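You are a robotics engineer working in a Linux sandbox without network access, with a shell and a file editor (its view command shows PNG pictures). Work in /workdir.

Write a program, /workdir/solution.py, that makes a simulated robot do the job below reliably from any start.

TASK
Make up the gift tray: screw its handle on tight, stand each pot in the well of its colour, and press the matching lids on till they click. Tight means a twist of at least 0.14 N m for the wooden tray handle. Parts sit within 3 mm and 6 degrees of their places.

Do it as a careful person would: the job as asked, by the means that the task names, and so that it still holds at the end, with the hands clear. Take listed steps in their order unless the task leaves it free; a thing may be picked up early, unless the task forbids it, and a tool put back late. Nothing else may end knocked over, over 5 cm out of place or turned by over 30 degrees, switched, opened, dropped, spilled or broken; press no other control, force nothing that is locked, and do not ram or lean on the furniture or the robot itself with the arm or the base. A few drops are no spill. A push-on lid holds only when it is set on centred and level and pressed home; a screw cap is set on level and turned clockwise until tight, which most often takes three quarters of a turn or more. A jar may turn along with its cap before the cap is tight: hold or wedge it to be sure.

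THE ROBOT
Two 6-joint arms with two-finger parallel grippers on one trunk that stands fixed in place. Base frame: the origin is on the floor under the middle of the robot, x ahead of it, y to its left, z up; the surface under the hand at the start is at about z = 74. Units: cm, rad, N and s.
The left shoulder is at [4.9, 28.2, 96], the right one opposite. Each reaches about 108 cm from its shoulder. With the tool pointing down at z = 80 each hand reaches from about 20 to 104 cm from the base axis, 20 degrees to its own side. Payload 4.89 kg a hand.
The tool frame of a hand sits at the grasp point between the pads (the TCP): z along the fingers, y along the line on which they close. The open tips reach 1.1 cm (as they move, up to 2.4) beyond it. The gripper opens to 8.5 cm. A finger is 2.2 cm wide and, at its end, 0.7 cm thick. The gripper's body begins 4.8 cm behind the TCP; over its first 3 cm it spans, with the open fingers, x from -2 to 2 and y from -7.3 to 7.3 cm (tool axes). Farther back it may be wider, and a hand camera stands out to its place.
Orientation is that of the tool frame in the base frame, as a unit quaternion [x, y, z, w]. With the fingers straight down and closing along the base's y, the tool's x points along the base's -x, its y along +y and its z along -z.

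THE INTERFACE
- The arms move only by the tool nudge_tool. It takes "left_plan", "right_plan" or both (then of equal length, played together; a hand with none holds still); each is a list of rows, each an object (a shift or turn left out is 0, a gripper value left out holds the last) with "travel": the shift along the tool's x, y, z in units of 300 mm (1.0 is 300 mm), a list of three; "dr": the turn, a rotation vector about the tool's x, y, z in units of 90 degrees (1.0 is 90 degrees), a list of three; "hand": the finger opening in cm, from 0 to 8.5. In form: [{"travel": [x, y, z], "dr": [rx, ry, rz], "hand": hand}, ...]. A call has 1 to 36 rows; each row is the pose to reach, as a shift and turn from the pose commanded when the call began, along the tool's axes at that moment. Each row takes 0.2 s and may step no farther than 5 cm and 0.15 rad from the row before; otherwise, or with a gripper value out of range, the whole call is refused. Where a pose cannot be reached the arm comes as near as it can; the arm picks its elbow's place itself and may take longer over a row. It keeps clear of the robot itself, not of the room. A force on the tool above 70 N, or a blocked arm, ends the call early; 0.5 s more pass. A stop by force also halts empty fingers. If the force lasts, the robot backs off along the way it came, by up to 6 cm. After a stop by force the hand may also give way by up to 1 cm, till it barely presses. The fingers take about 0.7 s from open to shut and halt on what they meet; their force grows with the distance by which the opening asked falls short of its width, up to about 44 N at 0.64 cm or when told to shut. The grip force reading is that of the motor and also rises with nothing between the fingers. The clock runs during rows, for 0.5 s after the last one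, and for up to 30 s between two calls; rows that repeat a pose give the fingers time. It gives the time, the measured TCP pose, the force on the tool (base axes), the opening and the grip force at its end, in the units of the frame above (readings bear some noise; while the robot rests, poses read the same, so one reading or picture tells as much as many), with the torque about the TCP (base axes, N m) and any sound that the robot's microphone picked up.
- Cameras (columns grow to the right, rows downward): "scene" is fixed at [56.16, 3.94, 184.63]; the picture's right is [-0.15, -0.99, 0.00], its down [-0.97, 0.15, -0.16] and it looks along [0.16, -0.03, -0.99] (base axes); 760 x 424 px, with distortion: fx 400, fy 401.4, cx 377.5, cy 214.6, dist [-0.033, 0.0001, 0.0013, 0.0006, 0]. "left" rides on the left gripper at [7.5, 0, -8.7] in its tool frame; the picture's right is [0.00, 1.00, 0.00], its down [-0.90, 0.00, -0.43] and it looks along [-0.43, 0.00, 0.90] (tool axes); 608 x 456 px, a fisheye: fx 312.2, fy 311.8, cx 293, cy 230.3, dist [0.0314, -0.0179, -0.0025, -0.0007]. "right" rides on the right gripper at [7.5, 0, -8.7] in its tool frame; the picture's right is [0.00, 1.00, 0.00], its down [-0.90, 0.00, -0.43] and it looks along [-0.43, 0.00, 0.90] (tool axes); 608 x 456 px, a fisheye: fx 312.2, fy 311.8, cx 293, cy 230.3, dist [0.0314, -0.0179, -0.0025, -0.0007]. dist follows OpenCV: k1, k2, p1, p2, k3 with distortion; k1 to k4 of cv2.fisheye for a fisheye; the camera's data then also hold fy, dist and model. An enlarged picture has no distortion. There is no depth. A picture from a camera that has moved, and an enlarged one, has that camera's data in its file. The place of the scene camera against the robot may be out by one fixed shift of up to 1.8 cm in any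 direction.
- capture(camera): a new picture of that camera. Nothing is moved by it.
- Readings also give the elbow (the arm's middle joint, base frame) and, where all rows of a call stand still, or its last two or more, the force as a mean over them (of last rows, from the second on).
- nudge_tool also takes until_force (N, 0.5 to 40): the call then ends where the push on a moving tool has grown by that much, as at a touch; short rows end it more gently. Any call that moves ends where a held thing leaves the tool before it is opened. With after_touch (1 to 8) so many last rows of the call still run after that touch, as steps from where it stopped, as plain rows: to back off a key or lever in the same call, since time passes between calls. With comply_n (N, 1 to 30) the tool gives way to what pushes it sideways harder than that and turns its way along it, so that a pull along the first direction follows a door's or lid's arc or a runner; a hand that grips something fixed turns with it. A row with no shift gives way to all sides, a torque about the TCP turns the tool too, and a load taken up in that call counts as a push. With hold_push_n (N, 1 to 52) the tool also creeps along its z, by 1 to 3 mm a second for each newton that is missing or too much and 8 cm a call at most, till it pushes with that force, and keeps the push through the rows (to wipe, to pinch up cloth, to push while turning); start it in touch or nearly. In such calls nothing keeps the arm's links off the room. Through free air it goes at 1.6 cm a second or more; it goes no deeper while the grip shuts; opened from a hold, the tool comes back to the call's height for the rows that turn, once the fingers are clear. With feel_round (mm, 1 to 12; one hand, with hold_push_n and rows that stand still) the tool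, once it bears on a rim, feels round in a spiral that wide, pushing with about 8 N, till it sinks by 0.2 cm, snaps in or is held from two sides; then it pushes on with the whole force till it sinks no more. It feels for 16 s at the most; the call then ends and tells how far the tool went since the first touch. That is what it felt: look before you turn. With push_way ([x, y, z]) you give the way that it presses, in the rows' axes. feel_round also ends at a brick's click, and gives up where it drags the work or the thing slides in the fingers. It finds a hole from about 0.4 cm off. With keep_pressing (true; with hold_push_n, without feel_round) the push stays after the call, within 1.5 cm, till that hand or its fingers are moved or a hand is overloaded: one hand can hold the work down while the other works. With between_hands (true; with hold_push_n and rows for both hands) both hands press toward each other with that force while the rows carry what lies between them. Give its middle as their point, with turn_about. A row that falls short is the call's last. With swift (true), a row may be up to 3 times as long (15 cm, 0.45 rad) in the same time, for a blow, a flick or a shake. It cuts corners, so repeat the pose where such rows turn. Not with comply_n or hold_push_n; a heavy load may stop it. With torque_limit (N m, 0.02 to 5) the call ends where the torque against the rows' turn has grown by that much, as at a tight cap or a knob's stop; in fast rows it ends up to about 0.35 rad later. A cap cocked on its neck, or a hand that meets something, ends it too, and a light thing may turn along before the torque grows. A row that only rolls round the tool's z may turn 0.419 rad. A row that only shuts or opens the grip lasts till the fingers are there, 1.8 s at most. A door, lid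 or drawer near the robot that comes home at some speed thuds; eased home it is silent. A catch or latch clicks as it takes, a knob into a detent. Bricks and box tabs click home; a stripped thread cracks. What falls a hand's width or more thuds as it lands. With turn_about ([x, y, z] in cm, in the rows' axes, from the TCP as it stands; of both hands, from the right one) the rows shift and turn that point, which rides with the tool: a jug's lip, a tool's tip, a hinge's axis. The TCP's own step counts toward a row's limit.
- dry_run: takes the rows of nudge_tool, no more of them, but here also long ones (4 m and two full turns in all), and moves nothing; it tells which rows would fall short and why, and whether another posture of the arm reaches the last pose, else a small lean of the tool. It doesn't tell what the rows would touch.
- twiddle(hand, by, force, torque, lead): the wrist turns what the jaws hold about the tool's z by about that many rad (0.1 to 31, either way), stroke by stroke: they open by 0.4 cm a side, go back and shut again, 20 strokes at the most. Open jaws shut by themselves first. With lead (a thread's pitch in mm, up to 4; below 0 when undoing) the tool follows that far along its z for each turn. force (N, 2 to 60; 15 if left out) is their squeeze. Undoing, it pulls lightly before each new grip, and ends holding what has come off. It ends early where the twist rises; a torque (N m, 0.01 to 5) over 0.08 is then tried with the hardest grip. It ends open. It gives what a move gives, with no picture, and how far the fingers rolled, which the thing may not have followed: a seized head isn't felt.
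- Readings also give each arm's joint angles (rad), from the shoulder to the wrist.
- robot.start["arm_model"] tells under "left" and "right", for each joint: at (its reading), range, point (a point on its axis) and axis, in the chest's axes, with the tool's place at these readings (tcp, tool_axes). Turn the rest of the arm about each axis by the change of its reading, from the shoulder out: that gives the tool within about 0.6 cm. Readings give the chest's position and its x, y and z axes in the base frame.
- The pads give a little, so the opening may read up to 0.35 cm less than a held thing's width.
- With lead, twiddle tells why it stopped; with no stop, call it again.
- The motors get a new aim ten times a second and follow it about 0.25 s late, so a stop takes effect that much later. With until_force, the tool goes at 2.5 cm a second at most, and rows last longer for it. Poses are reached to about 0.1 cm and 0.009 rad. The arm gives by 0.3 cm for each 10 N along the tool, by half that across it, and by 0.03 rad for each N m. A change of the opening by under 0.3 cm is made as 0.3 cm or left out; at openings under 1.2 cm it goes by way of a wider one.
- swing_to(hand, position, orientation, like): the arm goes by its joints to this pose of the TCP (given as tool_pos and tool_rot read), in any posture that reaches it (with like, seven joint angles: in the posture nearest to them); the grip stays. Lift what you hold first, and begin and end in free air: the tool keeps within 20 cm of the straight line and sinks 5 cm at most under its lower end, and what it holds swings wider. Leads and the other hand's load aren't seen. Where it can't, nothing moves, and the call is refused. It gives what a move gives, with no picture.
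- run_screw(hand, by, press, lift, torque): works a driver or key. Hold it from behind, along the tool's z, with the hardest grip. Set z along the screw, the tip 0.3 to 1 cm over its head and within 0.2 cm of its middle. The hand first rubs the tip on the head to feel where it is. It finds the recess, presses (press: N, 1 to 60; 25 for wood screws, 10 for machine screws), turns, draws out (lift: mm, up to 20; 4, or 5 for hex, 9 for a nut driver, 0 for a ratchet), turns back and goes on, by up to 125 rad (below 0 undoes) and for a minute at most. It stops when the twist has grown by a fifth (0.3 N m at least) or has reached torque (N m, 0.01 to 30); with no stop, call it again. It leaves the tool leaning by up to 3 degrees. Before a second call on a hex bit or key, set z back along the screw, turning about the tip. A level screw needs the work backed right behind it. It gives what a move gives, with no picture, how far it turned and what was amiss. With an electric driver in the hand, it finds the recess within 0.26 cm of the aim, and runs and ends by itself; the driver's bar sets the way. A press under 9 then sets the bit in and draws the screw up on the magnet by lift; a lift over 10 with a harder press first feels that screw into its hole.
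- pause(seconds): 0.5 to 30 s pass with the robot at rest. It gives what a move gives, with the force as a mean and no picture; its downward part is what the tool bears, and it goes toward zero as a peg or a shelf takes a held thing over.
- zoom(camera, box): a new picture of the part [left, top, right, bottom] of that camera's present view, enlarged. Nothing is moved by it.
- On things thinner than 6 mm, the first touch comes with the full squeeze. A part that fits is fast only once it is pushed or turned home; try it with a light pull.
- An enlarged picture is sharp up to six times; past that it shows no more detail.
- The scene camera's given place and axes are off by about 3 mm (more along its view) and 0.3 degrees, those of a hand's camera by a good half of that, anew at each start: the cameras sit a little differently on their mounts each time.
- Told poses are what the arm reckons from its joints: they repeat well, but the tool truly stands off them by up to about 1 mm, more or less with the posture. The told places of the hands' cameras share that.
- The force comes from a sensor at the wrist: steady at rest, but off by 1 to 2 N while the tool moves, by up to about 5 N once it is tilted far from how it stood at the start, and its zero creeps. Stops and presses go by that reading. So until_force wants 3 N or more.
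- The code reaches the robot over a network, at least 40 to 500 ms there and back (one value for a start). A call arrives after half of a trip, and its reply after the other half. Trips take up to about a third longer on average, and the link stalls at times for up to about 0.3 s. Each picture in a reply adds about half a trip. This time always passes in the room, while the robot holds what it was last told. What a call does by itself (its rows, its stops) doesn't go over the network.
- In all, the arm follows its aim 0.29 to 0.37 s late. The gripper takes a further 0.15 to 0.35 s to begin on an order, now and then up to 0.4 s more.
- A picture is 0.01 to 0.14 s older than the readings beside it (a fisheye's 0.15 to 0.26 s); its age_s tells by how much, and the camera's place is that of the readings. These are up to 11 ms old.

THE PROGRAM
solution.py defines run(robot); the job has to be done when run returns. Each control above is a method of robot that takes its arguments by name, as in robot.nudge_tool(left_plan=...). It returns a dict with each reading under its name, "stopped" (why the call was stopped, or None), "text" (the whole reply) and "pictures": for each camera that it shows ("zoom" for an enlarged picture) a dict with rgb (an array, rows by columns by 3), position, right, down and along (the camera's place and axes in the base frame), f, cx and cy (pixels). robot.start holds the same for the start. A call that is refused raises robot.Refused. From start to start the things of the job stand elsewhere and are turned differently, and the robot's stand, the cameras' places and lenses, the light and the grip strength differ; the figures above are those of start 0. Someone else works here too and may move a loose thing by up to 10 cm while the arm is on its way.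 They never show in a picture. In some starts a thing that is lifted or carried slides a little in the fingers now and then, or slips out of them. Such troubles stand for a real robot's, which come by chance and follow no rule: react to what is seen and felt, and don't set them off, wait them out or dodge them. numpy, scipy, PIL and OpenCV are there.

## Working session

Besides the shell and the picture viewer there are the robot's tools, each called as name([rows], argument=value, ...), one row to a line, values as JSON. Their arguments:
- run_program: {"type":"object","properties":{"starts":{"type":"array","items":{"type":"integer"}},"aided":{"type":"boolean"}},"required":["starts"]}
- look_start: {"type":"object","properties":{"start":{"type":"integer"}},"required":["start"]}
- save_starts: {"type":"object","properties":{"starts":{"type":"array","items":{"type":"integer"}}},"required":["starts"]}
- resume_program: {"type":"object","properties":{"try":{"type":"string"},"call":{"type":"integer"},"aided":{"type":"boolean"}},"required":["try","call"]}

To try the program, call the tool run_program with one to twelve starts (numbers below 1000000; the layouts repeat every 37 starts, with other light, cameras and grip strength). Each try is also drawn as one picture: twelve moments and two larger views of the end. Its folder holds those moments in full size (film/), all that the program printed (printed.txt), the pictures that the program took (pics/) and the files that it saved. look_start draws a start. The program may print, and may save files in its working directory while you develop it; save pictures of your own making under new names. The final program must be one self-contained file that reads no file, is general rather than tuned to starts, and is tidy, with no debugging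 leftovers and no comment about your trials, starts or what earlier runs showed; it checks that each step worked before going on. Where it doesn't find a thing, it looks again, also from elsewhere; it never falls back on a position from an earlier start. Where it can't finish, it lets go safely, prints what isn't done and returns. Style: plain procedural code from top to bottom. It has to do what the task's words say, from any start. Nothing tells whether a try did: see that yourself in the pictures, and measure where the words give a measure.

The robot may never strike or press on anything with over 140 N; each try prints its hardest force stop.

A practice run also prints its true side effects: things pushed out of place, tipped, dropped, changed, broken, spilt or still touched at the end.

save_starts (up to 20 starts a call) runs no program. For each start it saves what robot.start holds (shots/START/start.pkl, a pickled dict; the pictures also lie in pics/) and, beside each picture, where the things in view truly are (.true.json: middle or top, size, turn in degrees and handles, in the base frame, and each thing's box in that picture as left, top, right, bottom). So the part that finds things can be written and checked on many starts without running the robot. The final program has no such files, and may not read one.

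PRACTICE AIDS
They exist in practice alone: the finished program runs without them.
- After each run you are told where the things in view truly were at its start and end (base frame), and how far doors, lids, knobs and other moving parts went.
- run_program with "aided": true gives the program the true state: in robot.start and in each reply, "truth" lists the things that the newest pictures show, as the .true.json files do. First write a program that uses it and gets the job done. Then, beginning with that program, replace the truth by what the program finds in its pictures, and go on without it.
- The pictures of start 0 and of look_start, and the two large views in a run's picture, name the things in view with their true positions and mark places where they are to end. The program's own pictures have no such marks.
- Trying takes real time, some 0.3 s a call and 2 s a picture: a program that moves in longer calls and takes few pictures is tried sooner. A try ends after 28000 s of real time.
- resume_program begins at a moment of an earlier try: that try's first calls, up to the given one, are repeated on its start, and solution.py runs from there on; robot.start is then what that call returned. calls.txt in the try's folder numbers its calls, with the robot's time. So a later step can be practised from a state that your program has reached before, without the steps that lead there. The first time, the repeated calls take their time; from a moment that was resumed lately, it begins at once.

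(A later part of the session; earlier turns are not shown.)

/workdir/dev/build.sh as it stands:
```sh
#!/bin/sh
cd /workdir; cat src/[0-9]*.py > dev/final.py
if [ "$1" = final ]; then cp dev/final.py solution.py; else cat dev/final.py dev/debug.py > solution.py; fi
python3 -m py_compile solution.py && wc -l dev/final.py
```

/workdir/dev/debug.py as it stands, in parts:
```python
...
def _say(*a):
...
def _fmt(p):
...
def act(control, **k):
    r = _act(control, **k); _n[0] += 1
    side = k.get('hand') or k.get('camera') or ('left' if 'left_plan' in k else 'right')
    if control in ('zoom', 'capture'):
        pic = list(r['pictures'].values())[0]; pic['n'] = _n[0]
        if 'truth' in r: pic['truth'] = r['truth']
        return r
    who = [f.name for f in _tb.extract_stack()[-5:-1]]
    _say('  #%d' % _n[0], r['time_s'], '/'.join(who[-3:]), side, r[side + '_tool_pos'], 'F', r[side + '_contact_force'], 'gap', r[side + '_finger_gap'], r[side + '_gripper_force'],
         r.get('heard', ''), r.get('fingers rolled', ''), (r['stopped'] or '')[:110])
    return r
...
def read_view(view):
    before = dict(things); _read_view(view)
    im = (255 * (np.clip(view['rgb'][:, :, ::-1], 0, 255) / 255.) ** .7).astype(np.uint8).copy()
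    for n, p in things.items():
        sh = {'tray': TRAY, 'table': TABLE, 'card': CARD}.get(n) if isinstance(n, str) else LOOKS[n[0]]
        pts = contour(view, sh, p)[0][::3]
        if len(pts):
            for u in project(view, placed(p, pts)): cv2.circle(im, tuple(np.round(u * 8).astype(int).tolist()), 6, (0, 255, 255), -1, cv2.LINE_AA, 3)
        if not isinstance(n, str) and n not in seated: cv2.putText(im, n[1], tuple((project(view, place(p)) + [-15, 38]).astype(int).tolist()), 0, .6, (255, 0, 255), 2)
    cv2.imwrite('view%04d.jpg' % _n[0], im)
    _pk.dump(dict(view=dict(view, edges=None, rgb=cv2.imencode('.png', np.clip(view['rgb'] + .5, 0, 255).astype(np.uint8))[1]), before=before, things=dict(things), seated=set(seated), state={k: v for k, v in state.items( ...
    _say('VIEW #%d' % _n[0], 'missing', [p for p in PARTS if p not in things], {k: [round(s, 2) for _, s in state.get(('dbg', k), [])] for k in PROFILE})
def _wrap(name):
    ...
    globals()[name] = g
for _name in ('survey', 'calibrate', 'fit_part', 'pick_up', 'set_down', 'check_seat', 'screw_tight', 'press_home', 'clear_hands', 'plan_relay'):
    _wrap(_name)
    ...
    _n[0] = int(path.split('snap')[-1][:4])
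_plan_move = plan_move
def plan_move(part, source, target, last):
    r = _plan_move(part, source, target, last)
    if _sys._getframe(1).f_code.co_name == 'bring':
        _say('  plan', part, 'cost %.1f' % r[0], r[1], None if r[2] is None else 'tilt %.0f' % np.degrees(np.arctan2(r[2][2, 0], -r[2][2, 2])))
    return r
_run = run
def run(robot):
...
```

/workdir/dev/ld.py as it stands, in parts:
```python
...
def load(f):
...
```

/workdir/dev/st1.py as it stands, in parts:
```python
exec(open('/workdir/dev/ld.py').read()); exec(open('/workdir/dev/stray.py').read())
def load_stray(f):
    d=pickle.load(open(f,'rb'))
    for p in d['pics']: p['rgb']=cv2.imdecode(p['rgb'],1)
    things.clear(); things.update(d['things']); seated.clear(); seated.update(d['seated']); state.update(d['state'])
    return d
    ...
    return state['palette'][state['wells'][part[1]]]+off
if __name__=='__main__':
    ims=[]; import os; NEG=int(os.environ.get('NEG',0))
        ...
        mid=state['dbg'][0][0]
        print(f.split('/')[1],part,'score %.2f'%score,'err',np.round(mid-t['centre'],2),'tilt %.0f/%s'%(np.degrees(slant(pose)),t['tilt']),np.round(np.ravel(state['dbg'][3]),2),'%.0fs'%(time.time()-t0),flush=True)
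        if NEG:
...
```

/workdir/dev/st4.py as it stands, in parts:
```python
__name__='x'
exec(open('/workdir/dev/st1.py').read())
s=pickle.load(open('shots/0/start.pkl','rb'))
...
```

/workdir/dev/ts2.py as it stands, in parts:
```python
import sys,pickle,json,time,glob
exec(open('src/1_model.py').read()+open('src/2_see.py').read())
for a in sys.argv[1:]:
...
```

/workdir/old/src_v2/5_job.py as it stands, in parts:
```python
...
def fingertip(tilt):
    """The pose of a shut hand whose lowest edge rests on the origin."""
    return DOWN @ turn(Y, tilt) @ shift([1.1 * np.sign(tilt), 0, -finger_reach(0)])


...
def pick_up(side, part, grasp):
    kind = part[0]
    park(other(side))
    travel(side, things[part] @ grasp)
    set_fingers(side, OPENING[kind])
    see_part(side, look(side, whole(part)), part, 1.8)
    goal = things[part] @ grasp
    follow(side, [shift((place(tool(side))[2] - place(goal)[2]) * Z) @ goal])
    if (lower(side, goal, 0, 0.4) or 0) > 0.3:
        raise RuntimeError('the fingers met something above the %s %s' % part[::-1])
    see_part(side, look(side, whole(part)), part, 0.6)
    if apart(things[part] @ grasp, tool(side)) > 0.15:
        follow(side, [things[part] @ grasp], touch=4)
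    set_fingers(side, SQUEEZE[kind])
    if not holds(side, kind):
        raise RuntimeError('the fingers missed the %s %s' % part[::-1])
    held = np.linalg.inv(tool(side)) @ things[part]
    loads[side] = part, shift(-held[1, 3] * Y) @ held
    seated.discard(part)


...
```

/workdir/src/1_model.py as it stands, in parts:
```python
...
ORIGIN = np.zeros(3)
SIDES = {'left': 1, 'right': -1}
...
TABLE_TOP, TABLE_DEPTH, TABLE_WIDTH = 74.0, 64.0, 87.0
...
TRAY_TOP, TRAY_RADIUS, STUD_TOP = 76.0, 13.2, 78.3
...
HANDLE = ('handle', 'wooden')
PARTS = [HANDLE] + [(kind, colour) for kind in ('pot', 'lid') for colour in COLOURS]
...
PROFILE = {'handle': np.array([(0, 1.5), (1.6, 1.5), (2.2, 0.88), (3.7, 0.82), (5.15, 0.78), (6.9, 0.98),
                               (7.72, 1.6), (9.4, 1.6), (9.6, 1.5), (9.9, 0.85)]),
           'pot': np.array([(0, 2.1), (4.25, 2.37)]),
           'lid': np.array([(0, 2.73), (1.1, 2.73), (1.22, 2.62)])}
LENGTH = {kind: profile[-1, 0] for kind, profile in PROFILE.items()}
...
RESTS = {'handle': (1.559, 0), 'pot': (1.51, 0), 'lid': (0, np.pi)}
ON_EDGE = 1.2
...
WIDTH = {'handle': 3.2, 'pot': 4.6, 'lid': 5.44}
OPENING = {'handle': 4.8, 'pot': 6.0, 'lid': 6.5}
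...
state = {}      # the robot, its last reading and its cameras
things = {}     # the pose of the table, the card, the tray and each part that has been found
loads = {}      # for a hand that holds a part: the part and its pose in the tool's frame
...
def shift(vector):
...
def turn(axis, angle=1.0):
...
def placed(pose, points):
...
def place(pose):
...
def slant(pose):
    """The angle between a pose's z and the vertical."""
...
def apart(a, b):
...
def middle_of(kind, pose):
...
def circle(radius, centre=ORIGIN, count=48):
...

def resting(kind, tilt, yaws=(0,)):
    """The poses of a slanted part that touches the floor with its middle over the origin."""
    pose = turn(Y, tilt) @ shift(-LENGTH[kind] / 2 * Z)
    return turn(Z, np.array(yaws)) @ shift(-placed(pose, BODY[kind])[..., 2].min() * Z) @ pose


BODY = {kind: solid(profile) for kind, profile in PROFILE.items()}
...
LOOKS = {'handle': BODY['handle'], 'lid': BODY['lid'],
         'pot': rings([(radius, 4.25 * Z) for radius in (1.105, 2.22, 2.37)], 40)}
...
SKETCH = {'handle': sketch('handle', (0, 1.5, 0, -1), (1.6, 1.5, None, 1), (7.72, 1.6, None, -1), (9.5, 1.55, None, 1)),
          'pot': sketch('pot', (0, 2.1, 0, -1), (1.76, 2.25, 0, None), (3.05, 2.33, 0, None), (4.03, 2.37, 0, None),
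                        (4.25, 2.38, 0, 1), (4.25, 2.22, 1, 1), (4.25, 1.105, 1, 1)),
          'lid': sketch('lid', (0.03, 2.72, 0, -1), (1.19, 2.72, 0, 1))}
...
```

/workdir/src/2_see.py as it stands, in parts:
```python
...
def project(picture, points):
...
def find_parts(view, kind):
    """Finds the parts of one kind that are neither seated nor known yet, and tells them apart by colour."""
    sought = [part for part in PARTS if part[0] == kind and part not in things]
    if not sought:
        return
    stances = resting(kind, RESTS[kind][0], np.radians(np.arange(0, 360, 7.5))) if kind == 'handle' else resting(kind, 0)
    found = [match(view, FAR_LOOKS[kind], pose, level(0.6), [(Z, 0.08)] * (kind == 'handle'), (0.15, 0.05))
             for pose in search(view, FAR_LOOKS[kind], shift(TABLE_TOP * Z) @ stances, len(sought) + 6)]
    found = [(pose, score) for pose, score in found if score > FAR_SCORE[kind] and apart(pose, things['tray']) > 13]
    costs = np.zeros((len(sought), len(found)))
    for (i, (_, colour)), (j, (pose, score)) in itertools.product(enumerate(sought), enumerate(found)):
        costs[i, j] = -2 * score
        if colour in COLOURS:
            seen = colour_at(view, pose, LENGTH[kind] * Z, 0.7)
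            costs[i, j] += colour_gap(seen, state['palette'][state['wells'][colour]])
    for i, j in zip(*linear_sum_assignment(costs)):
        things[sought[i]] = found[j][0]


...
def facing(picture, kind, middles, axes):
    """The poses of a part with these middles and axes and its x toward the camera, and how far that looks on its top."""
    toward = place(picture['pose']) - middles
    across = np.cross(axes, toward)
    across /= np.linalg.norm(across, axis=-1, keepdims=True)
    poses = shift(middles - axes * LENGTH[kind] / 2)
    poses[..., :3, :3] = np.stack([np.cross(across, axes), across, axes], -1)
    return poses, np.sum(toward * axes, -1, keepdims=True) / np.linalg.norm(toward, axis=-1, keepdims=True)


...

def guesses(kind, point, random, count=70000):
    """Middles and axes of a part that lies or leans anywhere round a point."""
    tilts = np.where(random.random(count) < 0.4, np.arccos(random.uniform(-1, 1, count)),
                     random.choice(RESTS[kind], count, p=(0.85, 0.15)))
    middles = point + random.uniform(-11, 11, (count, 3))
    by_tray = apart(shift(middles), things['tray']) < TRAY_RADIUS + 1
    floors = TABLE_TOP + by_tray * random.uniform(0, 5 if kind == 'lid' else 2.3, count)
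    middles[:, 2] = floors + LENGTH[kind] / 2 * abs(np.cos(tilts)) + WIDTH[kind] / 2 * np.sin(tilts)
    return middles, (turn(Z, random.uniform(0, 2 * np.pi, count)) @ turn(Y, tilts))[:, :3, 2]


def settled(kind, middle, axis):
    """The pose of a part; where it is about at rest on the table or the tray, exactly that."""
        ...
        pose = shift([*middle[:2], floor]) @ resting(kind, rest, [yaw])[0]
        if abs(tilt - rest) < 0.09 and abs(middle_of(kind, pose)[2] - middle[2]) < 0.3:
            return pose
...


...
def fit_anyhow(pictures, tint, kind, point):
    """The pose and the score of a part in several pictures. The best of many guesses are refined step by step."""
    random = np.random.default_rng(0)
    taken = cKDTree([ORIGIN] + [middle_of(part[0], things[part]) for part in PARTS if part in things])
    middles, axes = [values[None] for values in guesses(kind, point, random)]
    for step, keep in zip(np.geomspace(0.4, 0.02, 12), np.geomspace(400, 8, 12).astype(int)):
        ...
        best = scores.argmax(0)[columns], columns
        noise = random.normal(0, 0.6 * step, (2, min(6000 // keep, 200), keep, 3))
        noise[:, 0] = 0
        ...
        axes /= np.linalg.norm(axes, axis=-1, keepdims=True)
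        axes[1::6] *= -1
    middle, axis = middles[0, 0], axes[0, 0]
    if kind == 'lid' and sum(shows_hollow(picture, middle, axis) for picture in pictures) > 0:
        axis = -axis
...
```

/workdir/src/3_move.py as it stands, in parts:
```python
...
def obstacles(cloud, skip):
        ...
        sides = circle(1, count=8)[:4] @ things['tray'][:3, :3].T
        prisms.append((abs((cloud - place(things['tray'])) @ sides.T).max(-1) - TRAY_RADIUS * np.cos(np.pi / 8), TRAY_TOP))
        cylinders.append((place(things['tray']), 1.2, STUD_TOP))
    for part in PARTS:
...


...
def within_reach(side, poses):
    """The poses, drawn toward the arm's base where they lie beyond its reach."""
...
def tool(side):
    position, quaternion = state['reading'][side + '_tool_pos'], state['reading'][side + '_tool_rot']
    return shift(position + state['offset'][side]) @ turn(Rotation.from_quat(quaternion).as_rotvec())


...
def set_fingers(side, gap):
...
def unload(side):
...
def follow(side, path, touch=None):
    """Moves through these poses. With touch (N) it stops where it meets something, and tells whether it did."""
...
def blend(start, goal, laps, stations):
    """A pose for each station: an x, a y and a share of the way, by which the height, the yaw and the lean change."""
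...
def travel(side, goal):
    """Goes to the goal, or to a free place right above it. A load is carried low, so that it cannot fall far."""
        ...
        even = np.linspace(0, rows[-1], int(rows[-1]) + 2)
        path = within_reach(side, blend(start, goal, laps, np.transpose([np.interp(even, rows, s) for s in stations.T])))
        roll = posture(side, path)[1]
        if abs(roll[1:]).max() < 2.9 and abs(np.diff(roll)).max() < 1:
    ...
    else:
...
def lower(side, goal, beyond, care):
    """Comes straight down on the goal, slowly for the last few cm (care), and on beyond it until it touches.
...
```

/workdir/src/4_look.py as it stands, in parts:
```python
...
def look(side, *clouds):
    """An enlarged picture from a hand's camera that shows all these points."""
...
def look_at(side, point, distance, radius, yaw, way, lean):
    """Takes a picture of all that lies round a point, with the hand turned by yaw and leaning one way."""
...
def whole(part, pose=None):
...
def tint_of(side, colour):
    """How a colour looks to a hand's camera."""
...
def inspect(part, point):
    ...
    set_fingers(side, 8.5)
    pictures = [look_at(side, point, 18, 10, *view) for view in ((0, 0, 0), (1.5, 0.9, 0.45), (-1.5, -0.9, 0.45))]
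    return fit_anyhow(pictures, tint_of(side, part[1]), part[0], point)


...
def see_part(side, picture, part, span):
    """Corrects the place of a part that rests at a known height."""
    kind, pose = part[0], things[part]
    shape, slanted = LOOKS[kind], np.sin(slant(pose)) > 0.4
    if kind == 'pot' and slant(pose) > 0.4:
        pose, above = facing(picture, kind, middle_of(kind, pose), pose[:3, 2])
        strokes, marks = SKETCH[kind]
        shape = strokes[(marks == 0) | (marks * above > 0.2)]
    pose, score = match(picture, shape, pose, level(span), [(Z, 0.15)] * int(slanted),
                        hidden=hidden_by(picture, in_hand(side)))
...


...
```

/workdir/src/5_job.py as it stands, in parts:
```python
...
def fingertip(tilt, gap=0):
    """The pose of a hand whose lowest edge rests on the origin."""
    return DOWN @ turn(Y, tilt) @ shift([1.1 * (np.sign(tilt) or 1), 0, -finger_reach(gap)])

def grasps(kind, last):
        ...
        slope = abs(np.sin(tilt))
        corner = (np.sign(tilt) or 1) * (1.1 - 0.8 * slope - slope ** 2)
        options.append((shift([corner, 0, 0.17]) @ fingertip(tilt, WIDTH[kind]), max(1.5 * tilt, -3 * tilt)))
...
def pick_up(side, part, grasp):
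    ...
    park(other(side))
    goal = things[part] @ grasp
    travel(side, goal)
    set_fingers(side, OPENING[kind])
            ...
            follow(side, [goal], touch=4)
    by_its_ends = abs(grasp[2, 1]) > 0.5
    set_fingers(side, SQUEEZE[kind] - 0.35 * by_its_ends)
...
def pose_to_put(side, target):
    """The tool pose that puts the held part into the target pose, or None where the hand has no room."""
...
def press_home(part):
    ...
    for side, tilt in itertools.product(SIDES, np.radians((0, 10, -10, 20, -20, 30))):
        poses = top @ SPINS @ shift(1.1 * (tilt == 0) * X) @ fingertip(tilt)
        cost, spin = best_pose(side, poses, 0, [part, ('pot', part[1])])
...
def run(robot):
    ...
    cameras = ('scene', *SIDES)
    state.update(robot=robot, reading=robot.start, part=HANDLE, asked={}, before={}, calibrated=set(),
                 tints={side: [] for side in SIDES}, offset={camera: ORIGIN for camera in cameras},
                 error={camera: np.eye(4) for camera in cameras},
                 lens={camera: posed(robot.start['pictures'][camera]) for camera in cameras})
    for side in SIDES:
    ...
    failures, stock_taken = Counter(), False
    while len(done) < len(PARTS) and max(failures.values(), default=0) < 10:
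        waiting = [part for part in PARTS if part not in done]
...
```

```bash
cd /workdir; cat > dev/ed.py <<'EOF'
def edit(path, pairs):
    s = open('/workdir/' + path).read()
    for a, b in pairs:
        assert s.count(a) == 1, (path, s.count(a), a)
        s = s.replace(a, b)
    open('/workdir/' + path, 'w').write(s)
EOF
python3 - <<'EOF'
exec(open('/workdir/dev/ed.py').read())
s=open('src/5_job.py').read()
a,b=s.index("    goal = things[part] @ grasp\n    travel(side, goal)"),s.index("    by_its_ends")
s=s[:a]+'''    travel(side, things[part] @ grasp)
    set_fingers(side, OPENING[kind])
    see_part(side, look(side, whole(part)), part, 1.8)
    goal = things[part] @ grasp
    follow(side, [shift((place(tool(side))[2] - place(goal)[2]) * Z) @ goal])
    if (lower(side, goal, 0, 0.4) or 0) > 0.3:
        raise RuntimeError('the fingers met something above the %s %s' % part[::-1])
    see_part(side, look(side, whole(part)), part, 0.6)
    if apart(things[part] @ grasp, tool(side)) > 0.15:
        follow(side, [things[part] @ grasp], touch=4)
'''+s[b:]
open('src/5_job.py','w').write(s)
edit('src/5_job.py',[
("1.1 * (np.sign(tilt) or 1), 0","1.1 * np.sign(tilt), 0"),
("corner = (np.sign(tilt) or 1) *","corner = np.sign(tilt) *"),
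(" @ shift(1.1 * (tilt == 0) * X)",""),
("max(failures.values(), default=0) < 10:","failures.total() < 30 and max(failures.values(), default=0) < 10:"),
])
edit('src/4_look.py',[
("""    kind, pose = part[0], things[part]
    shape, slanted = LOOKS[kind], np.sin(slant(pose)) > 0.4
    if kind == 'pot' and slant(pose) > 0.4:
        pose, above = facing(picture, kind, middle_of(kind, pose), pose[:3, 2])
        strokes, marks = SKETCH[kind]
        shape = strokes[(marks == 0) | (marks * above > 0.2)]
""","""    kind, pose = part[0], things[part]
    shape, slanted = LOOKS[kind], np.sin(slant(pose)) > 0.4
    if kind == 'pot' and slant(pose) > 0.4:
        front, above = facing(picture, kind, middle_of(kind, pose), pose[:3, 2])
        strokes, marks = SKETCH[kind]
        shape = placed(np.linalg.inv(pose) @ front, strokes[(marks == 0) | (marks * above > 0.2)])
"""),
])
s=open('dev/debug.py').read()
a,b=s.index("_plan_move = plan_move"),s.index("_run = run")
s=s[:a]+'''def _tilt(g): return None if g is None else 'tilt %.0f%s' % (np.degrees(np.arccos(-g[2, 2])) * np.sign(g[2, 0]), ' ends' * bool(abs(g[2, 1]) > .5))
_way_to_seat, _plan_relay = way_to_seat, plan_relay
def way_to_seat(part, source):
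    r = _way_to_seat(part, source)
    if _sys._getframe(1).f_code.co_name == 'bring': _say('  plan', part, 'cost %.1f' % r[0], r[1], _tilt(r[2]))
    return r
def plan_relay(part):
    r = _plan_relay(part)
    _say('  relay', part, 'cost %.1f' % r[0], r[1], _tilt(r[2]), None if r[3] is None else _fmt(r[3]))
    return r
_fit_anyhow = fit_anyhow
def fit_anyhow(pictures, tint, kind, point):
    t = _tm.time(); pose, score = _fit_anyhow(pictures, tint, kind, point)
    mid = middle_of(kind, pose); ims = []
    true = [(x['name'], x['centre'], x['tilt']) for x in pictures[0].get('truth', []) if np.linalg.norm(np.array(x['centre']) - mid) < 2.5]
    _say('FOUND #%d' % _n[0], kind, 'score %.2f' % score, np.round(mid, 2).tolist(), 'slant %.0f' % np.degrees(slant(pose)), true, '%.0fs' % (_tm.time() - t))
    for p in pictures:
        im = np.ascontiguousarray((255 * (p['rgb'][:, :, ::-1] / 255.) ** .7).astype(np.uint8))
        front, above = facing(p, kind, mid, pose[:3, 2]); strokes, marks = SKETCH[kind]
        for u in project(p, placed(front, strokes[marks * above >= 0, 0])):
            cv2.circle(im, tuple(np.round(np.clip(u, -999, 9999) * 8).astype(int).tolist()), 12, (0, 255, 255), -1, cv2.LINE_AA, 3)
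        ims.append(cv2.resize(im, (int(500 * im.shape[1] / im.shape[0]), 500), interpolation=cv2.INTER_AREA))
    cv2.imwrite('f%04d_%s.jpg' % (_n[0], kind), np.hstack(ims))
    _pk.dump(dict(pics=[dict(p, rgb=cv2.imencode('.png', p['rgb'])[1]) for p in pictures], tint=tint, kind=kind, point=point, pose=pose, score=score, things=dict(things), seated=set(seated),
                  part=state.get('sought'), state={k: state[k] for k in ('wells', 'palette', 'tints')}), open('f%04d_%s.pk' % (_n[0], kind), 'wb'))
    return pose, score
_find_closely = find_closely
def find_closely(part):
    state['sought'] = part; _find_closely(part)
'''+s[b:]
s=s.replace(", {k: [round(s, 2) for _, s in state.get(('dbg', k), [])] for k in PROFILE})",")").replace("'clear_hands', 'plan_relay'","'clear_hands', 'lay_down', 'find_closely'")
open('dev/debug.py','w').write(s)
EOF
dev/build.sh; cat > dev/st5.py <<'EOF'
import sys,os
src=open('/workdir/dev/st1.py').read()
exec(open('/workdir/dev/ld.py').read()); exec(src[src.index('def load_stray'):src.index("if __name__")])
def _tilt(g): return None if g is None else 'tilt %.0f%s' % (np.degrees(np.arccos(-g[2, 2])) * np.sign(g[2, 0]), ' ends' * bool(abs(g[2, 1]) > .5))
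state.update(offset={s:ORIGIN for s in SIDES},reading={**{s+'_tool_pos':np.array([36,46*k,102.]) for s,k in SIDES.items()},**{s+'_tool_rot':[0,1,0,0] for s in SIDES}})
for f in sys.argv[1:]:
    d=load_stray(f); part=tuple(f[:-3].split('_')[-2:]); t0=time.time(); things.pop(part,None)
    for o in PARTS:   # the earlier strays of the experiment are taken away
        if o[0]==part[0] and o in things and apart(things[o],things['tray'])<16: del things[o]
    pose,score=fit_anyhow(d['pics'],tint_of_(d,part) if 0 else tint_of(d,part),part[0],d['point']); things[part]=pose
    print(f.split('/')[1],part,'score %.2f'%score,middle_of(part[0],pose),'slant %.0f'%np.degrees(slant(pose)),'%.0fs'%(time.time()-t0),flush=True)
    for k in range(4):
        t0=time.time(); plans=[(*way_to_seat(part,things[part]),None)]
        if plans[0][0]>12: plans.append(plan_relay(part))
        c,side,g,spot=min(plans,key=lambda p:p[0])
        print('     cost %.1f'%c,side,_tilt(g),'' if g is None else 'tool lean %.0f'%np.degrees(np.pi-slant(things[part]@g)),None if spot is None else (place(spot),round(np.degrees(slant(spot)))),'%.0fs'%(time.time()-t0),flush=True)
        if spot is None: break
        things[part]=shift([*place(spot)[:2],74]) if abs(slant(spot)-ON_EDGE)<.01 else spot
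EOF
python3 dev/st5.py runs/018_start*/stray_pot*.pk > tmp/o1 2>&1 & python3 dev/st5.py runs/019_start*/stray_lid*.pk > tmp/o2 2>&1; wait; cat tmp/o1 tmp/o2
```

```text
1320 dev/final.py
018_start6 ('pot', 'blue') score 0.61 [ 73.852 -15.785  78.125] slant 0 10s
     cost 0.4 right tilt -0 tool lean 0 None 0s
018_start6 ('pot', 'green') score 0.46 [91.343 -8.77  77.46 ] slant 54 11s
     cost 4.5 right tilt 60 tool lean 9 (array([64.674,  3.971, 74.   ]), 0) 1s
     cost 1.0 right tilt -8 tool lean 8 None 0s
018_start6 ('pot', 'orange') score 0.57 [85.907 -0.618 78.125] slant 0 10s
     cost 1.5 right tilt -8 tool lean 8 None 0s
018_start6 ('pot', 'purple') score 0.47 [ 91.665 -22.329  76.237] slant 87 11s
     cost 4.7 right tilt 60 tool lean 27 (array([76.674,  9.971, 74.   ]), 0) 1s
     cost 0.7 right tilt -0 tool lean 0 None 0s
018_start6 ('pot', 'red') score 0.62 [71.132 -7.696 78.125] slant 0 10s
     cost 0.4 right tilt -0 tool lean 0 None 0s
018_start6 ('pot', 'white') score 0.41 [78.41   9.068 76.237] slant 87 11s
     cost 54.8 left tilt 90 ends tool lean 12 (array([66.511,  8.911, 76.107]), 87) 0s
     cost 2.0 left tilt 60 tool lean 27 (array([73.674, 21.971, 74.   ]), 0) 1s
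     cost 0.5 left tilt -0 tool lean 0 None 0s
018_start9 ('pot', 'black') score 0.57 [74.378  4.649 77.54 ] slant 33 9s
     cost 2.1 right tilt 30 tool lean 3 None 0s
018_start9 ('pot', 'blue') score 0.63 [ 72.933 -10.339  78.125] slant 0 9s
     cost 0.4 right tilt -0 tool lean 0 None 0s
018_start9 ('pot', 'orange') score 0.59 [84.33   6.202 78.125] slant 0 9s
     cost 0.9 left tilt -0 tool lean 0 None 0s
018_start9 ('pot', 'red') score 0.60 [69.726 -1.095 78.125] slant 0 9s
/workdir/dev/st5.py:4: RuntimeWarning: invalid value encountered in arccos
  def _tilt(g): return None if g is None else 'tilt %.0f%s' % (np.degrees(np.arccos(-g[2, 2])) * np.sign(g[2, 0]), ' ends' * bool(abs(g[2, 1]) > .5))
     cost 0.4 left tilt nan tool lean 0 None 0s
018_start9 ('pot', 'white') score 0.42 [77.485 17.628 76.237] slant 87 9s
     cost 2.4 left tilt 60 tool lean 27 (array([67.651, 25.137, 74.   ]), 0) 1s
     cost 0.3 left tilt -0 tool lean 0 None 0s
018_start9 ('pot', 'yellow') score 0.47 [ 81.893 -21.511  76.237] slant 87 9s
     cost 2.0 right tilt -45 tool lean 42 (array([ 73.651, -19.863,  74.   ]), 0) 1s
     cost 0.3 right tilt -0 tool lean 0 None 0s
019_start10 ('lid', 'black') score 0.67 [94.916 19.675 74.61 ] slant 180 4s
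     cost 53.2 left tilt -116 tool lean 64 (array([67.232, 18.623, 76.544]), 69) 1s
     cost 1.9 left tilt -8 tool lean 8 None 0s
019_start10 ('lid', 'blue') score 0.62 [73.853 14.474 75.775] slant 30 4s
     cost 1.8 left tilt -0 tool lean 30 None 0s
019_start10 ('lid', 'green') score 0.56 [91.147 -9.433 74.374] slant 172 4s
     cost inf None None  None 0s
019_start10 ('lid', 'orange') score 0.64 [96.219 -6.934 74.61 ] slant 180 4s
     cost 52.9 right tilt -158 tool lean 22 (array([ 73.724, -17.661,  75.22 ]), 180) 2s
     cost 52.7 right tilt -116 tool lean 64 (array([67.44 , -6.153, 76.544]), 69) 1s
     cost 2.4 right tilt 22 tool lean 22 None 0s
019_start10 ('lid', 'purple') score 0.59 [73.7   -6.722 74.61 ] slant 0 4s
     cost 1.6 right tilt -0 tool lean 0 None 0s
019_start10 ('lid', 'red') score 0.67 [82.32  22.436 74.61 ] slant 180 4s
     cost 52.7 left tilt -116 tool lean 64 (array([67.232, 18.623, 76.544]), 69) 1s
     cost 1.4 left tilt -0 tool lean 0 None 0s
019_start10 ('lid', 'yellow') score 0.69 [70.106  4.54  75.692] slant 28 4s
     cost 1.6 left tilt -0 tool lean 28 None 0s
019_start5 ('lid', 'black') score 0.65 [68.894 12.103 74.61 ] slant 180 4s
     cost 52.7 right tilt -116 tool lean 64 (array([67.266, 16.586, 76.544]), 69) 1s
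     cost 1.5 left tilt -0 tool lean 0 None 0s
019_start5 ('lid', 'blue') score 0.56 [ 65.131 -15.519  74.61 ] slant 180 4s
     cost 52.7 right tilt -116 tool lean 64 (array([67.058, 13.794, 76.544]), 69) 1s
     cost 1.4 left tilt -0 tool lean 0 None 0s
019_start5 ('lid', 'orange') score 0.63 [95.397  9.317 74.61 ] slant 180 4s
     cost 54.3 left tilt 135 tool lean 45 (array([67.835, 17.57 , 76.544]), 69) 0s
     cost 1.9 left tilt -8 tool lean 8 None 0s
019_start5 ('lid', 'purple') score 0.60 [ 91.326 -13.124  74.61 ] slant 0 4s
     cost 2.4 right tilt -8 tool lean 8 None 0s
019_start5 ('lid', 'red') score 0.61 [61.928 -4.426 75.301] slant 164 4s
     cost 52.6 left tilt -116 tool lean 49 (array([67.058, 14.362, 76.544]), 69) 1s
     cost 1.5 left tilt -0 tool lean 0 None 0s
019_start5 ('lid', 'white') score 0.66 [81.419 14.411 74.61 ] slant 180 4s
     cost 52.7 left tilt -116 tool lean 64 (array([67.058, 14.362, 76.544]), 69) 1s
     cost 1.5 left tilt -0 tool lean 0 None 0s
019_start5 ('lid', 'yellow') score 0.61 [ 79.933 -15.293  75.756] slant 29 5s
     cost 1.9 right tilt -0 tool lean 29 None 0s
```

```bash
cd /workdir; python3 - <<'EOF'
exec(open('/workdir/dev/ed.py').read())
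edit('src/1_model.py',[
('''def resting(kind, tilt, yaws=(0,)):
    """The poses of a slanted part that touches the floor with its middle over the origin."""
    pose = turn(Y, tilt) @ shift(-LENGTH[kind] / 2 * Z)
    return turn(Z, np.array(yaws)) @ shift(-placed(pose, BODY[kind])[..., 2].min() * Z) @ pose
''','''def middle_height(kind, tilts):
    """How high the middle of a slanted part is above its lowest point."""
    heights, radii = PROFILE[kind].T
    outer = np.multiply.outer
    return np.max(outer(np.sin(tilts), radii) + outer(np.cos(tilts), LENGTH[kind] / 2 - heights), -1)


def resting(kind, tilt, yaws=(0,)):
    """The poses of a slanted part that touches the floor with its middle over the origin."""
    return turn(Z, np.array(yaws)) @ shift(middle_height(kind, tilt) * Z) @ turn(Y, tilt) @ shift(-LENGTH[kind] / 2 * Z)
'''),
])
edit('src/2_see.py',[
("floors + LENGTH[kind] / 2 * abs(np.cos(tilts)) + WIDTH[kind] / 2 * np.sin(tilts)","floors + middle_height(kind, tilts)"),
("def guesses(kind, point, random, count=70000):\n    \"\"\"Middles and axes of a part that lies or leans anywhere round a point.\"\"\"\n","def guesses(kind, point, count=70000):\n    \"\"\"Middles and axes of a part that lies or leans anywhere round a point.\"\"\"\n    random = state['random']\n"),
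("    random = np.random.default_rng(0)\n",""),
("guesses(kind, point, random)]","guesses(kind, point)]"),
("noise = random.normal","noise = state['random'].normal"),
("        axes[1::6] *= -1\n","        axes[1::6] *= -1\n        middles[..., 2] = np.maximum(middles[..., 2], TABLE_TOP - 0.08 + middle_height(kind, np.arccos(axes[..., 2])))\n"),
("abs(tilt - rest) < 0.09","abs(tilt - rest) < 0.12"),
('''"""The poses of a part with these middles and axes and its x toward the camera, and how far that looks on its top."""''','''"""The poses of a part with these middles and axes and its x toward the camera, and how far its top faces that."""'''),
("""    stances = resting(kind, RESTS[kind][0], np.radians(np.arange(0, 360, 7.5))) if kind == 'handle' else resting(kind, 0)
""","""    stances = resting(kind, RESTS[kind][0], np.arange(48) * np.pi / 24) if kind == 'handle' else resting(kind, 0)
"""),
])
edit('src/3_move.py',[
("""        prisms.append((abs((cloud - place(things['tray'])) @ sides.T).max(-1) - TRAY_RADIUS * np.cos(np.pi / 8), TRAY_TOP))
""","""        outward = abs((cloud - place(things['tray'])) @ sides.T).max(-1)
        prisms.append((outward - TRAY_RADIUS * np.cos(np.pi / 8), TRAY_TOP))
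"""),
("""        path = within_reach(side, blend(start, goal, laps, np.transpose([np.interp(even, rows, s) for s in stations.T])))
""","""        stations = np.transpose([np.interp(even, rows, values) for values in stations.T])
        path = within_reach(side, blend(start, goal, laps, stations))
"""),
])
edit('src/4_look.py',[
("""    pictures = [look_at(side, point, 18, 10, *view) for view in ((0, 0, 0), (1.5, 0.9, 0.45), (-1.5, -0.9, 0.45))]
""","""    views = np.array([(0, 0, 0), (1.4, 0.9, 0.4), (-1.4, -0.9, 0.4)]) + state['random'].uniform(-0.3, 0.3) * (X + Y)
    pictures = [look_at(side, point, 18, 10, *view) for view in views]
"""),
])
edit('src/5_job.py',[
("""calibrated=set(),
                 tints={side: [] for side in SIDES}, offset={camera: ORIGIN for camera in cameras},
                 error={camera: np.eye(4) for camera in cameras},
""","""calibrated=set(),
                 random=np.random.default_rng(0), tints={side: [] for side in SIDES},
                 offset={camera: ORIGIN for camera in cameras}, error={camera: np.eye(4) for camera in cameras},
"""),
])
edit('dev/st5.py',[("state.update(offset","state.update(random=np.random.default_rng(0),offset")])
EOF
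dev/build.sh; python3 dev/st5.py runs/019_start10/stray_lid_green.pk runs/019_start10/stray_lid_green.pk runs/018_start6/stray_pot_white.pk
cat > dev/exp8.py <<'EOF'

# ======== practice only: drops on purpose, to try the recovery
_set_down = set_down
def set_down(side):
    part = loads[side][0]
    if DROPS.get(part):
        r, a, z = DROPS[part].pop(0)
        base = 0 if part == HANDLE else state['wells'][part[1]] * np.pi / 4
        if part == HANDLE:
            v = np.linalg.inv(things['tray'])[:3, :3] @ (place(tool(side)) - place(things['tray'])); base = np.arctan2(v[1], v[0])
        goal = pose_to_put(side, things['tray'] @ turn(Z, base + a) @ shift([r, 0, z - 76]))
        if goal is not None:
            travel(side, goal); _say('DROP', part, r, a, z)
            asked = state['asked'][side]; set_fingers(side, WIDTH[part[0]] + 0.5); unload(side)
            follow(side, [shift(3 * Z) @ tool(side)])
            raise RuntimeError('dropped on purpose')
    _set_down(side)
_fit = fit_part
class _Stop(Exception): pass
def fit_part(part):
    if part == STOP: raise _Stop
    _fit(part)
_run2 = run
def run(robot):
    global DROPS, STOP
    y = round(float(robot.start['left_tool_pos'][0]), 2)
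    DROPS, STOP = PLANS(y)
    _say('PLAN', y, DROPS)
    try: _run2(robot)
    except _Stop: pass
EOF
python3 - <<'EOF'
import pickle
for k in range(20): print(k,pickle.load(open(f'/workdir/shots/{k}/start.pkl','rb'))['left_tool_pos'][0],end='; ')
EOF
```

```text
1330 dev/final.py
019_start10 ('lid', 'green') score 0.55 [91.12  -9.391 74.61 ] slant 180 4s
     cost 52.9 right tilt -116 tool lean 64 (array([70.232, -8.945, 76.544]), 69) 1s
     cost 1.7 right tilt -0 tool lean 0 None 0s
019_start10 ('lid', 'green') score 0.55 [91.124 -9.394 74.61 ] slant 180 4s
     cost 52.9 right tilt -116 tool lean 64 (array([70.232, -8.945, 76.544]), 69) 1s
     cost 1.7 right tilt -0 tool lean 0 None 0s
018_start6 ('pot', 'white') score 0.40 [78.346  9.155 76.237] slant 87 9s
     cost 54.8 left tilt 90 ends tool lean 9 (array([66.511,  8.911, 76.107]), 87) 0s
     cost 2.0 left tilt 60 tool lean 27 (array([73.674, 21.971, 74.   ]), 0) 1s
     cost 0.5 left tilt -0 tool lean 0 None 0s
0 55.34; 1 66.45; 2 69.55; 3 65.28; 4 61.76; 5 57.53; 6 66.12; 7 54.55; 8 52.18; 9 53.83; 10 69.75; 11 53.63; 12 59.47; 13 53.5; 14 64.07; 15 55.13; 16 71.44; 17 52.7; 18 51.03; 19 53.93; 
```

```bash
cd /workdir; dev/build.sh; cat dev/exp8.py >> solution.py; cat >> solution.py <<'EOF'
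def PLANS(y):
    if y == 54.55:
        return {HANDLE: [(12.4, 0, 77.2), (1.9, 0, 78.8)], ('pot', 'purple'): [(12.6, 0, 77.2)], ('pot', 'yellow'): [(9.6, 0, 77.2)], ('pot', 'blue'): [(7, 0, 77.2)],
                ('pot', 'red'): [(13.5, 0.1, 77.2)], ('pot', 'white'): [(9.2, 0.1, 77.2)], ('pot', 'green'): [(12.8, 0, 77.2)]}, ('lid', 'purple')
    return {('lid', 'purple'): [(12.3, 0, 80.4)], ('lid', 'yellow'): [(14.2, 0, 80.4)], ('lid', 'blue'): [(11.4, 0, 80.4)], ('lid', 'black'): [(10.5, 0, 80.4)], ('lid', 'white'): [(9.4, 0, 80.4)],
            ('lid', 'orange'): [(8.7, 0, 80.4)]}, None
EOF
```

```text
1330 dev/final.py
```

run_program(starts=[7,11], aided=true)

```text
start 7: the program ran to its end; ended at 801 s after 317 calls; force stops 0; side effects: none; picture: runs/020_start7/film.png
truly, at the start (base frame, cm): wooden gift tray middle [73.0, -10.8, 75.7], turned -93.0 degrees; red band pot middle [92.8, 20.2, 76.1], turned -14.0 degrees; blue band pot middle [79.7, 25.9, 76.1], turned 135.0 degrees; yellow band pot middle [79.4, 6.5, 76.1], turned -75.0 degrees; purple band pot middle [71.0, 26.2, 76.1], turned 147.0 degrees; green band pot middle [72.6, 9.4, 76.1], turned -180.0 degrees; orange band pot middle [88.2, 10.1, 76.1], turned 3.0 degrees; white band pot middle [91.4, 0.4, 76.1], turned 7.0 degrees; black band pot middle [74.5, 17.4, 76.1], turned 174.0 degrees; red pot lid middle [66.8, -39.1, 74.6], turned -95.0 degrees; blue pot lid middle [91.4, -25.7, 74.6], turned -2.0 degrees; yellow pot lid middle [87.4, -33.0, 74.6], turned 88.0 degrees; purple pot lid middle [98.8, -40.8, 74.6], turned 86.0 degrees; green pot lid middle [78.2, -31.4, 74.6], turned 151.0 degrees; orange pot lid middle [66.1, -48.3, 74.6], turned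 -156.0 degrees; white pot lid middle [85.6, -41.1, 74.6], turned 146.0 degrees
truly, at the end (base frame, cm): wooden gift tray middle [73.0, -10.8, 75.7], turned -93.0 degrees; red band pot middle [92.8, 20.2, 76.1], turned -14.0 degrees; blue band pot middle [79.7, 25.9, 76.1], turned 135.0 degrees; yellow band pot middle [79.4, 6.5, 76.1], turned -75.0 degrees; purple band pot middle [71.0, 26.2, 76.1], turned 147.0 degrees; green band pot middle [72.6, 9.4, 76.1], turned -180.0 degrees; orange band pot middle [88.2, 10.1, 76.1], turned 3.0 degrees; white band pot middle [91.4, 0.4, 76.1], turned 7.0 degrees; black band pot middle [74.5, 17.4, 76.1], turned 174.0 degrees; red pot lid middle [66.8, -39.1, 74.6], turned -95.0 degrees; blue pot lid middle [91.4, -25.7, 74.6], turned -2.0 degrees; yellow pot lid middle [87.4, -33.0, 74.6], turned 88.0 degrees; purple pot lid middle [98.8, -40.8, 74.6], turned 86.0 degrees; green pot lid middle [78.2, -31.4, 74.6], turned 151.0 degrees; orange pot lid middle [66.1, -48.3, 74.6], turned -156.0 degrees; white pot lid middle [85.6, -41.1, 74.6], turned 146.0 degrees
Trying again: dropped on purpose
Trying again: dropped on purpose
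Giving up: the wooden handle is nowhere to be seen
Not done: wooden handle, purple pot, yellow pot, blue pot, red pot, black pot, white pot, orange pot, green pot, purple lid, yellow lid, blue lid, red lid, black lid, white lid, orange lid, green lid

start 11: the program ran to its end; ended at 1717 s after 843 calls; force stops 0; side effects: none; picture: runs/020_start11/film.png
truly, at the start (base frame, cm): wooden gift tray middle [84.8, 0.3, 75.7], turned -97.0 degrees; red band pot middle [81.8, 27.5, 76.1], turned -109.0 degrees; blue band pot middle [91.0, 35.1, 76.1], turned 75.0 degrees; yellow band pot middle [65.1, 16.0, 76.1], turned 73.0 degrees; purple band pot middle [66.2, 35.9, 76.1], turned 88.0 degrees; green band pot middle [75.6, 36.0, 76.1], turned 77.0 degrees; orange band pot middle [63.4, 23.9, 76.1], turned -73.0 degrees; white band pot middle [101.0, 26.2, 76.1], turned 61.0 degrees; black band pot middle [65.4, 6.5, 76.1], turned -28.0 degrees; red pot lid middle [80.2, -31.9, 74.6], turned -33.0 degrees; blue pot lid middle [85.4, -22.7, 74.6], turned 172.0 degrees; yellow pot lid middle [96.0, -39.1, 74.6], turned -7.0 degrees; purple pot lid middle [84.9, -40.9, 74.6], turned 101.0 degrees; green pot lid middle [70.0, -19.2, 74.6], turned 93.0 degrees; orange pot lid middle [78.1, -21.5, 74.6], turned -90.0 degrees; white pot lid middle [94.4, -25.7, 74.6], turned -47.0 degrees
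truly, at the end (base frame, cm): wooden gift tray middle [84.6, 0.4, 75.7], turned -96.0 degrees; red band pot middle [76.3, 1.5, 76.8], turned -170.0 degrees; blue band pot middle [77.9, -4.9, 76.8], turned 93.0 degrees; yellow band pot middle [83.6, -8.1, 76.8], turned 44.0 degrees; purple band pot middle [90.0, -6.2, 76.8], turned 90.0 degrees; orange band pot middle [91.2, 5.8, 76.8], turned 23.0 degrees; white band pot middle [85.7, 8.8, 76.8], turned 84.0 degrees; black band pot middle [79.4, 6.9, 76.8], turned -74.0 degrees; red pot lid middle [76.3, 1.5, 78.6], turned -63.0 degrees; blue pot lid middle [77.9, -4.9, 78.6], turned -91.0 degrees; yellow pot lid middle [83.6, -8.1, 78.6], turned 135.0 degrees; purple pot lid middle [90.0, -6.2, 78.6], turned 146.0 degrees; green pot lid middle [93.1, -0.5, 78.6], turned -53.0 degrees; orange pot lid middle [91.2, 5.8, 78.6], turned -39.0 degrees; white pot lid middle [85.7, 8.8, 78.6], turned -77.0 degrees; black pot lid middle [79.4, 6.9, 78.6], turned 134.0 degrees
Trying again: dropped on purpose
Trying again: dropped on purpose
solution.py:1406: RuntimeWarning: invalid value encountered in arccos
  def _tilt(g): return None if g is None else 'tilt %.0f%s' % (np.degrees(np.arccos(-g[2, 2])) * np.sign(g[2, 0]), ' ends' * bool(abs(g[2, 1]) > .5))
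Trying again: dropped on purpose
Trying again: the blue lid slipped out of the fingers
Trying again: dropped on purpose
Trying again: the fingers missed the black lid
Trying again: the fingers missed the black lid
Trying again: dropped on purpose
Trying again: dropped on purpose
The gift tray is made up.
```

```bash
cd /workdir; grep "FOUND\|DROP\|TROUBLE\|plan\|relay" runs/020_start7/log.txt | cut -c1-170 | head -40; echo; grep "FOUND\|DROP\|TROUBLE\|relay" runs/020_start11/log.txt | cut -c1-170
```

```text
FOUND #43 handle score 0.58 [96.09, -51.41, 75.57] slant 89 [] 7s
  plan ('handle', 'wooden') cost inf None None
  relay ('handle', 'wooden') cost 2.1 right tilt -110 [63.59, -26.61, 75.51] z[0.866, -0.5, 0.012]
FOUND #65 handle score 0.56 [68.08, -28.93, 75.57] slant 89 [] 7s
  plan ('handle', 'wooden') cost 0.8 right tilt -55
DROP ('handle', 'wooden') 12.4 0 77.2
TROUBLE #78 in fit_part RuntimeError('dropped on purpose')
FOUND #95 handle score 0.48 [72.23, -28.79, 75.57] slant 89 [] 7s
  plan ('handle', 'wooden') cost 1.8 right tilt -55
DROP ('handle', 'wooden') 1.9 0 78.8
TROUBLE #107 in fit_part RuntimeError('dropped on purpose')
FOUND #124 handle score 0.37 [73.03, -12.76, 80.95] slant 0 [] 7s
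FOUND #132 handle score 0.36 [73.05, -12.66, 80.95] slant 0 [] 7s
FOUND #141 handle score 0.35 [73.03, -12.73, 80.95] slant 0 [] 6s
FOUND #149 handle score 0.40 [73.1, -12.77, 80.95] slant 0 [] 6s
FOUND #157 handle score 0.37 [73.07, -12.74, 80.95] slant 0 [] 7s
FOUND #165 handle score 0.30 [72.97, -12.79, 80.95] slant 0 [] 6s
FOUND #173 handle score 0.35 [73.06, -12.74, 80.95] slant 0 [] 6s
FOUND #181 handle score 0.26 [73.06, -12.87, 80.95] slant 0 [] 6s
FOUND #190 handle score 0.18 [81.0, -15.28, 80.16] slant 38 [] 6s
FOUND #199 handle score 0.19 [84.49, -11.63, 75.57] slant 89 [] 7s
FOUND #207 handle score 0.19 [72.3, -22.07, 76.14] slant 96 [] 6s
FOUND #215 handle score 0.18 [71.33, -22.04, 76.25] slant 88 [] 6s
FOUND #225 handle score 0.19 [72.22, 0.53, 75.94] slant 86 [] 6s
FOUND #233 handle score 0.17 [72.3, 0.34, 75.57] slant 89 [] 6s
FOUND #244 handle score 0.17 [102.02, -25.01, 76.38] slant 79 [] 6s
FOUND #255 handle score 0.12 [92.44, 20.31, 79.27] slant 15 [] 7s
FOUND #267 handle score 0.09 [82.16, -55.71, 76.19] slant 98 [] 6s
FOUND #275 handle score 0.11 [57.77, -48.81, 77.98] slant 118 [] 6s
FOUND #286 handle score 0.11 [80.04, 33.43, 76.55] slant 77 [] 7s
FOUND #294 handle score 0.11 [74.24, 33.66, 75.57] slant 89 [] 7s
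FOUND #304 handle score 0.10 [87.71, -55.26, 75.88] slant 88 [] 6s
FOUND #315 handle score 0.12 [88.27, 33.72, 76.81] slant 101 [] 6s
TROUBLE #315 in find_closely LookupError('the wooden handle is nowhere to be seen')

FOUND #44 handle score 0.51 [67.74, -27.55, 75.57] slant 89 [] 7s
DROP ('lid', 'purple') 12.3 0 80.4
TROUBLE #257 in fit_part RuntimeError('dropped on purpose')
FOUND #272 lid score 0.59 [95.21, -12.9, 74.61] slant 180 [] 4s
  relay ('lid', 'purple') cost 54.7 right tilt -120 [67.4, 10.69, 76.54] z[0.807, -0.466, 0.362]
FOUND #297 lid score 0.56 [65.91, 11.99, 74.61] slant 0 [('purple pot lid', [65.9, 12.0, 74.6], 0)] 4s
DROP ('lid', 'yellow') 14.2 0 80.4
TROUBLE #340 in fit_part RuntimeError('dropped on purpose')
FOUND #355 lid score 0.61 [83.04, -13.62, 75.54] slant 24 [('yellow pot lid', [83.0, -13.6, 75.7], 27)] 4s
DROP ('lid', 'blue') 11.4 0 80.4
TROUBLE #391 in fit_part RuntimeError('dropped on purpose')
FOUND #406 lid score 0.53 [70.67, -12.05, 74.61] slant 180 [('blue pot lid', [70.7, -11.9, 74.6], 180)] 4s
  relay ('lid', 'blue') cost 53.4 right tilt -120 [67.4, 13.69, 76.54] z[0.807, -0.466, 0.362]
FOUND #432 lid score 0.61 [65.82, 14.68, 74.61] slant 0 [('blue pot lid', [65.8, 14.7, 74.6], 0)] 4s
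TROUBLE #445 in set_down RuntimeError('the blue lid slipped out of the fingers')
FOUND #461 lid score 0.54 [67.06, -2.94, 74.61] slant 0 [('blue pot lid', [67.1, -3.0, 74.6], 0)] 5s
DROP ('lid', 'black') 10.5 0 80.4
TROUBLE #527 in fit_part RuntimeError('dropped on purpose')
FOUND #541 lid score 0.65 [74.89, 12.73, 74.61] slant 180 [] 4s
  relay ('lid', 'black') cost 53.0 right tilt -116 [67.6, 15.91, 76.54] z[0.466, 0.807, 0.362]
TROUBLE #552 in pick_up RuntimeError('the fingers missed the black lid')
FOUND #570 lid score 0.65 [74.88, 12.77, 74.61] slant 180 [] 4s
  relay ('lid', 'black') cost 53.0 right tilt -116 [67.6, 15.91, 76.54] z[0.466, 0.807, 0.362]
TROUBLE #582 in pick_up RuntimeError('the fingers missed the black lid')
FOUND #600 lid score 0.64 [74.87, 12.77, 74.61] slant 180 [] 4s
DROP ('lid', 'white') 9.4 0 80.4
TROUBLE #616 in fit_part RuntimeError('dropped on purpose')
FOUND #631 lid score 0.68 [74.85, 12.77, 74.61] slant 180 [] 4s
FOUND #639 lid score 0.60 [86.74, 17.73, 74.61] slant 180 [('white pot lid', [86.7, 17.7, 74.6], 180)] 5s
FOUND #648 lid score 0.60 [86.61, 17.61, 74.61] slant 180 [('white pot lid', [86.7, 17.7, 74.6], 180)] 4s
  relay ('lid', 'white') cost 53.0 left tilt -116 [67.6, 19.89, 76.54] z[0.466, -0.807, 0.362]
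FOUND #672 lid score 0.62 [66.56, 21.18, 74.61] slant 0 [('white pot lid', [66.6, 21.2, 74.6], 0)] 4s
DROP ('lid', 'orange') 8.7 0 80.4
TROUBLE #714 in fit_part RuntimeError('dropped on purpose')
FOUND #729 lid score 0.66 [74.84, 12.77, 74.61] slant 180 [] 5s
FOUND #737 lid score 0.56 [91.26, 5.62, 78.67] slant 1 [('orange band pot', [91.2, 5.7, 76.8], 0), ('orange pot lid', [91.2, 5.6, 78.7], 0)] 5s
  relay ('lid', 'black') cost 53.0 right tilt -116 [67.4, 13.12, 76.54] z[0.807, 0.466, 0.362]
FOUND #815 lid score 0.66 [65.91, 11.54, 74.61] slant 0 [] 5s
```

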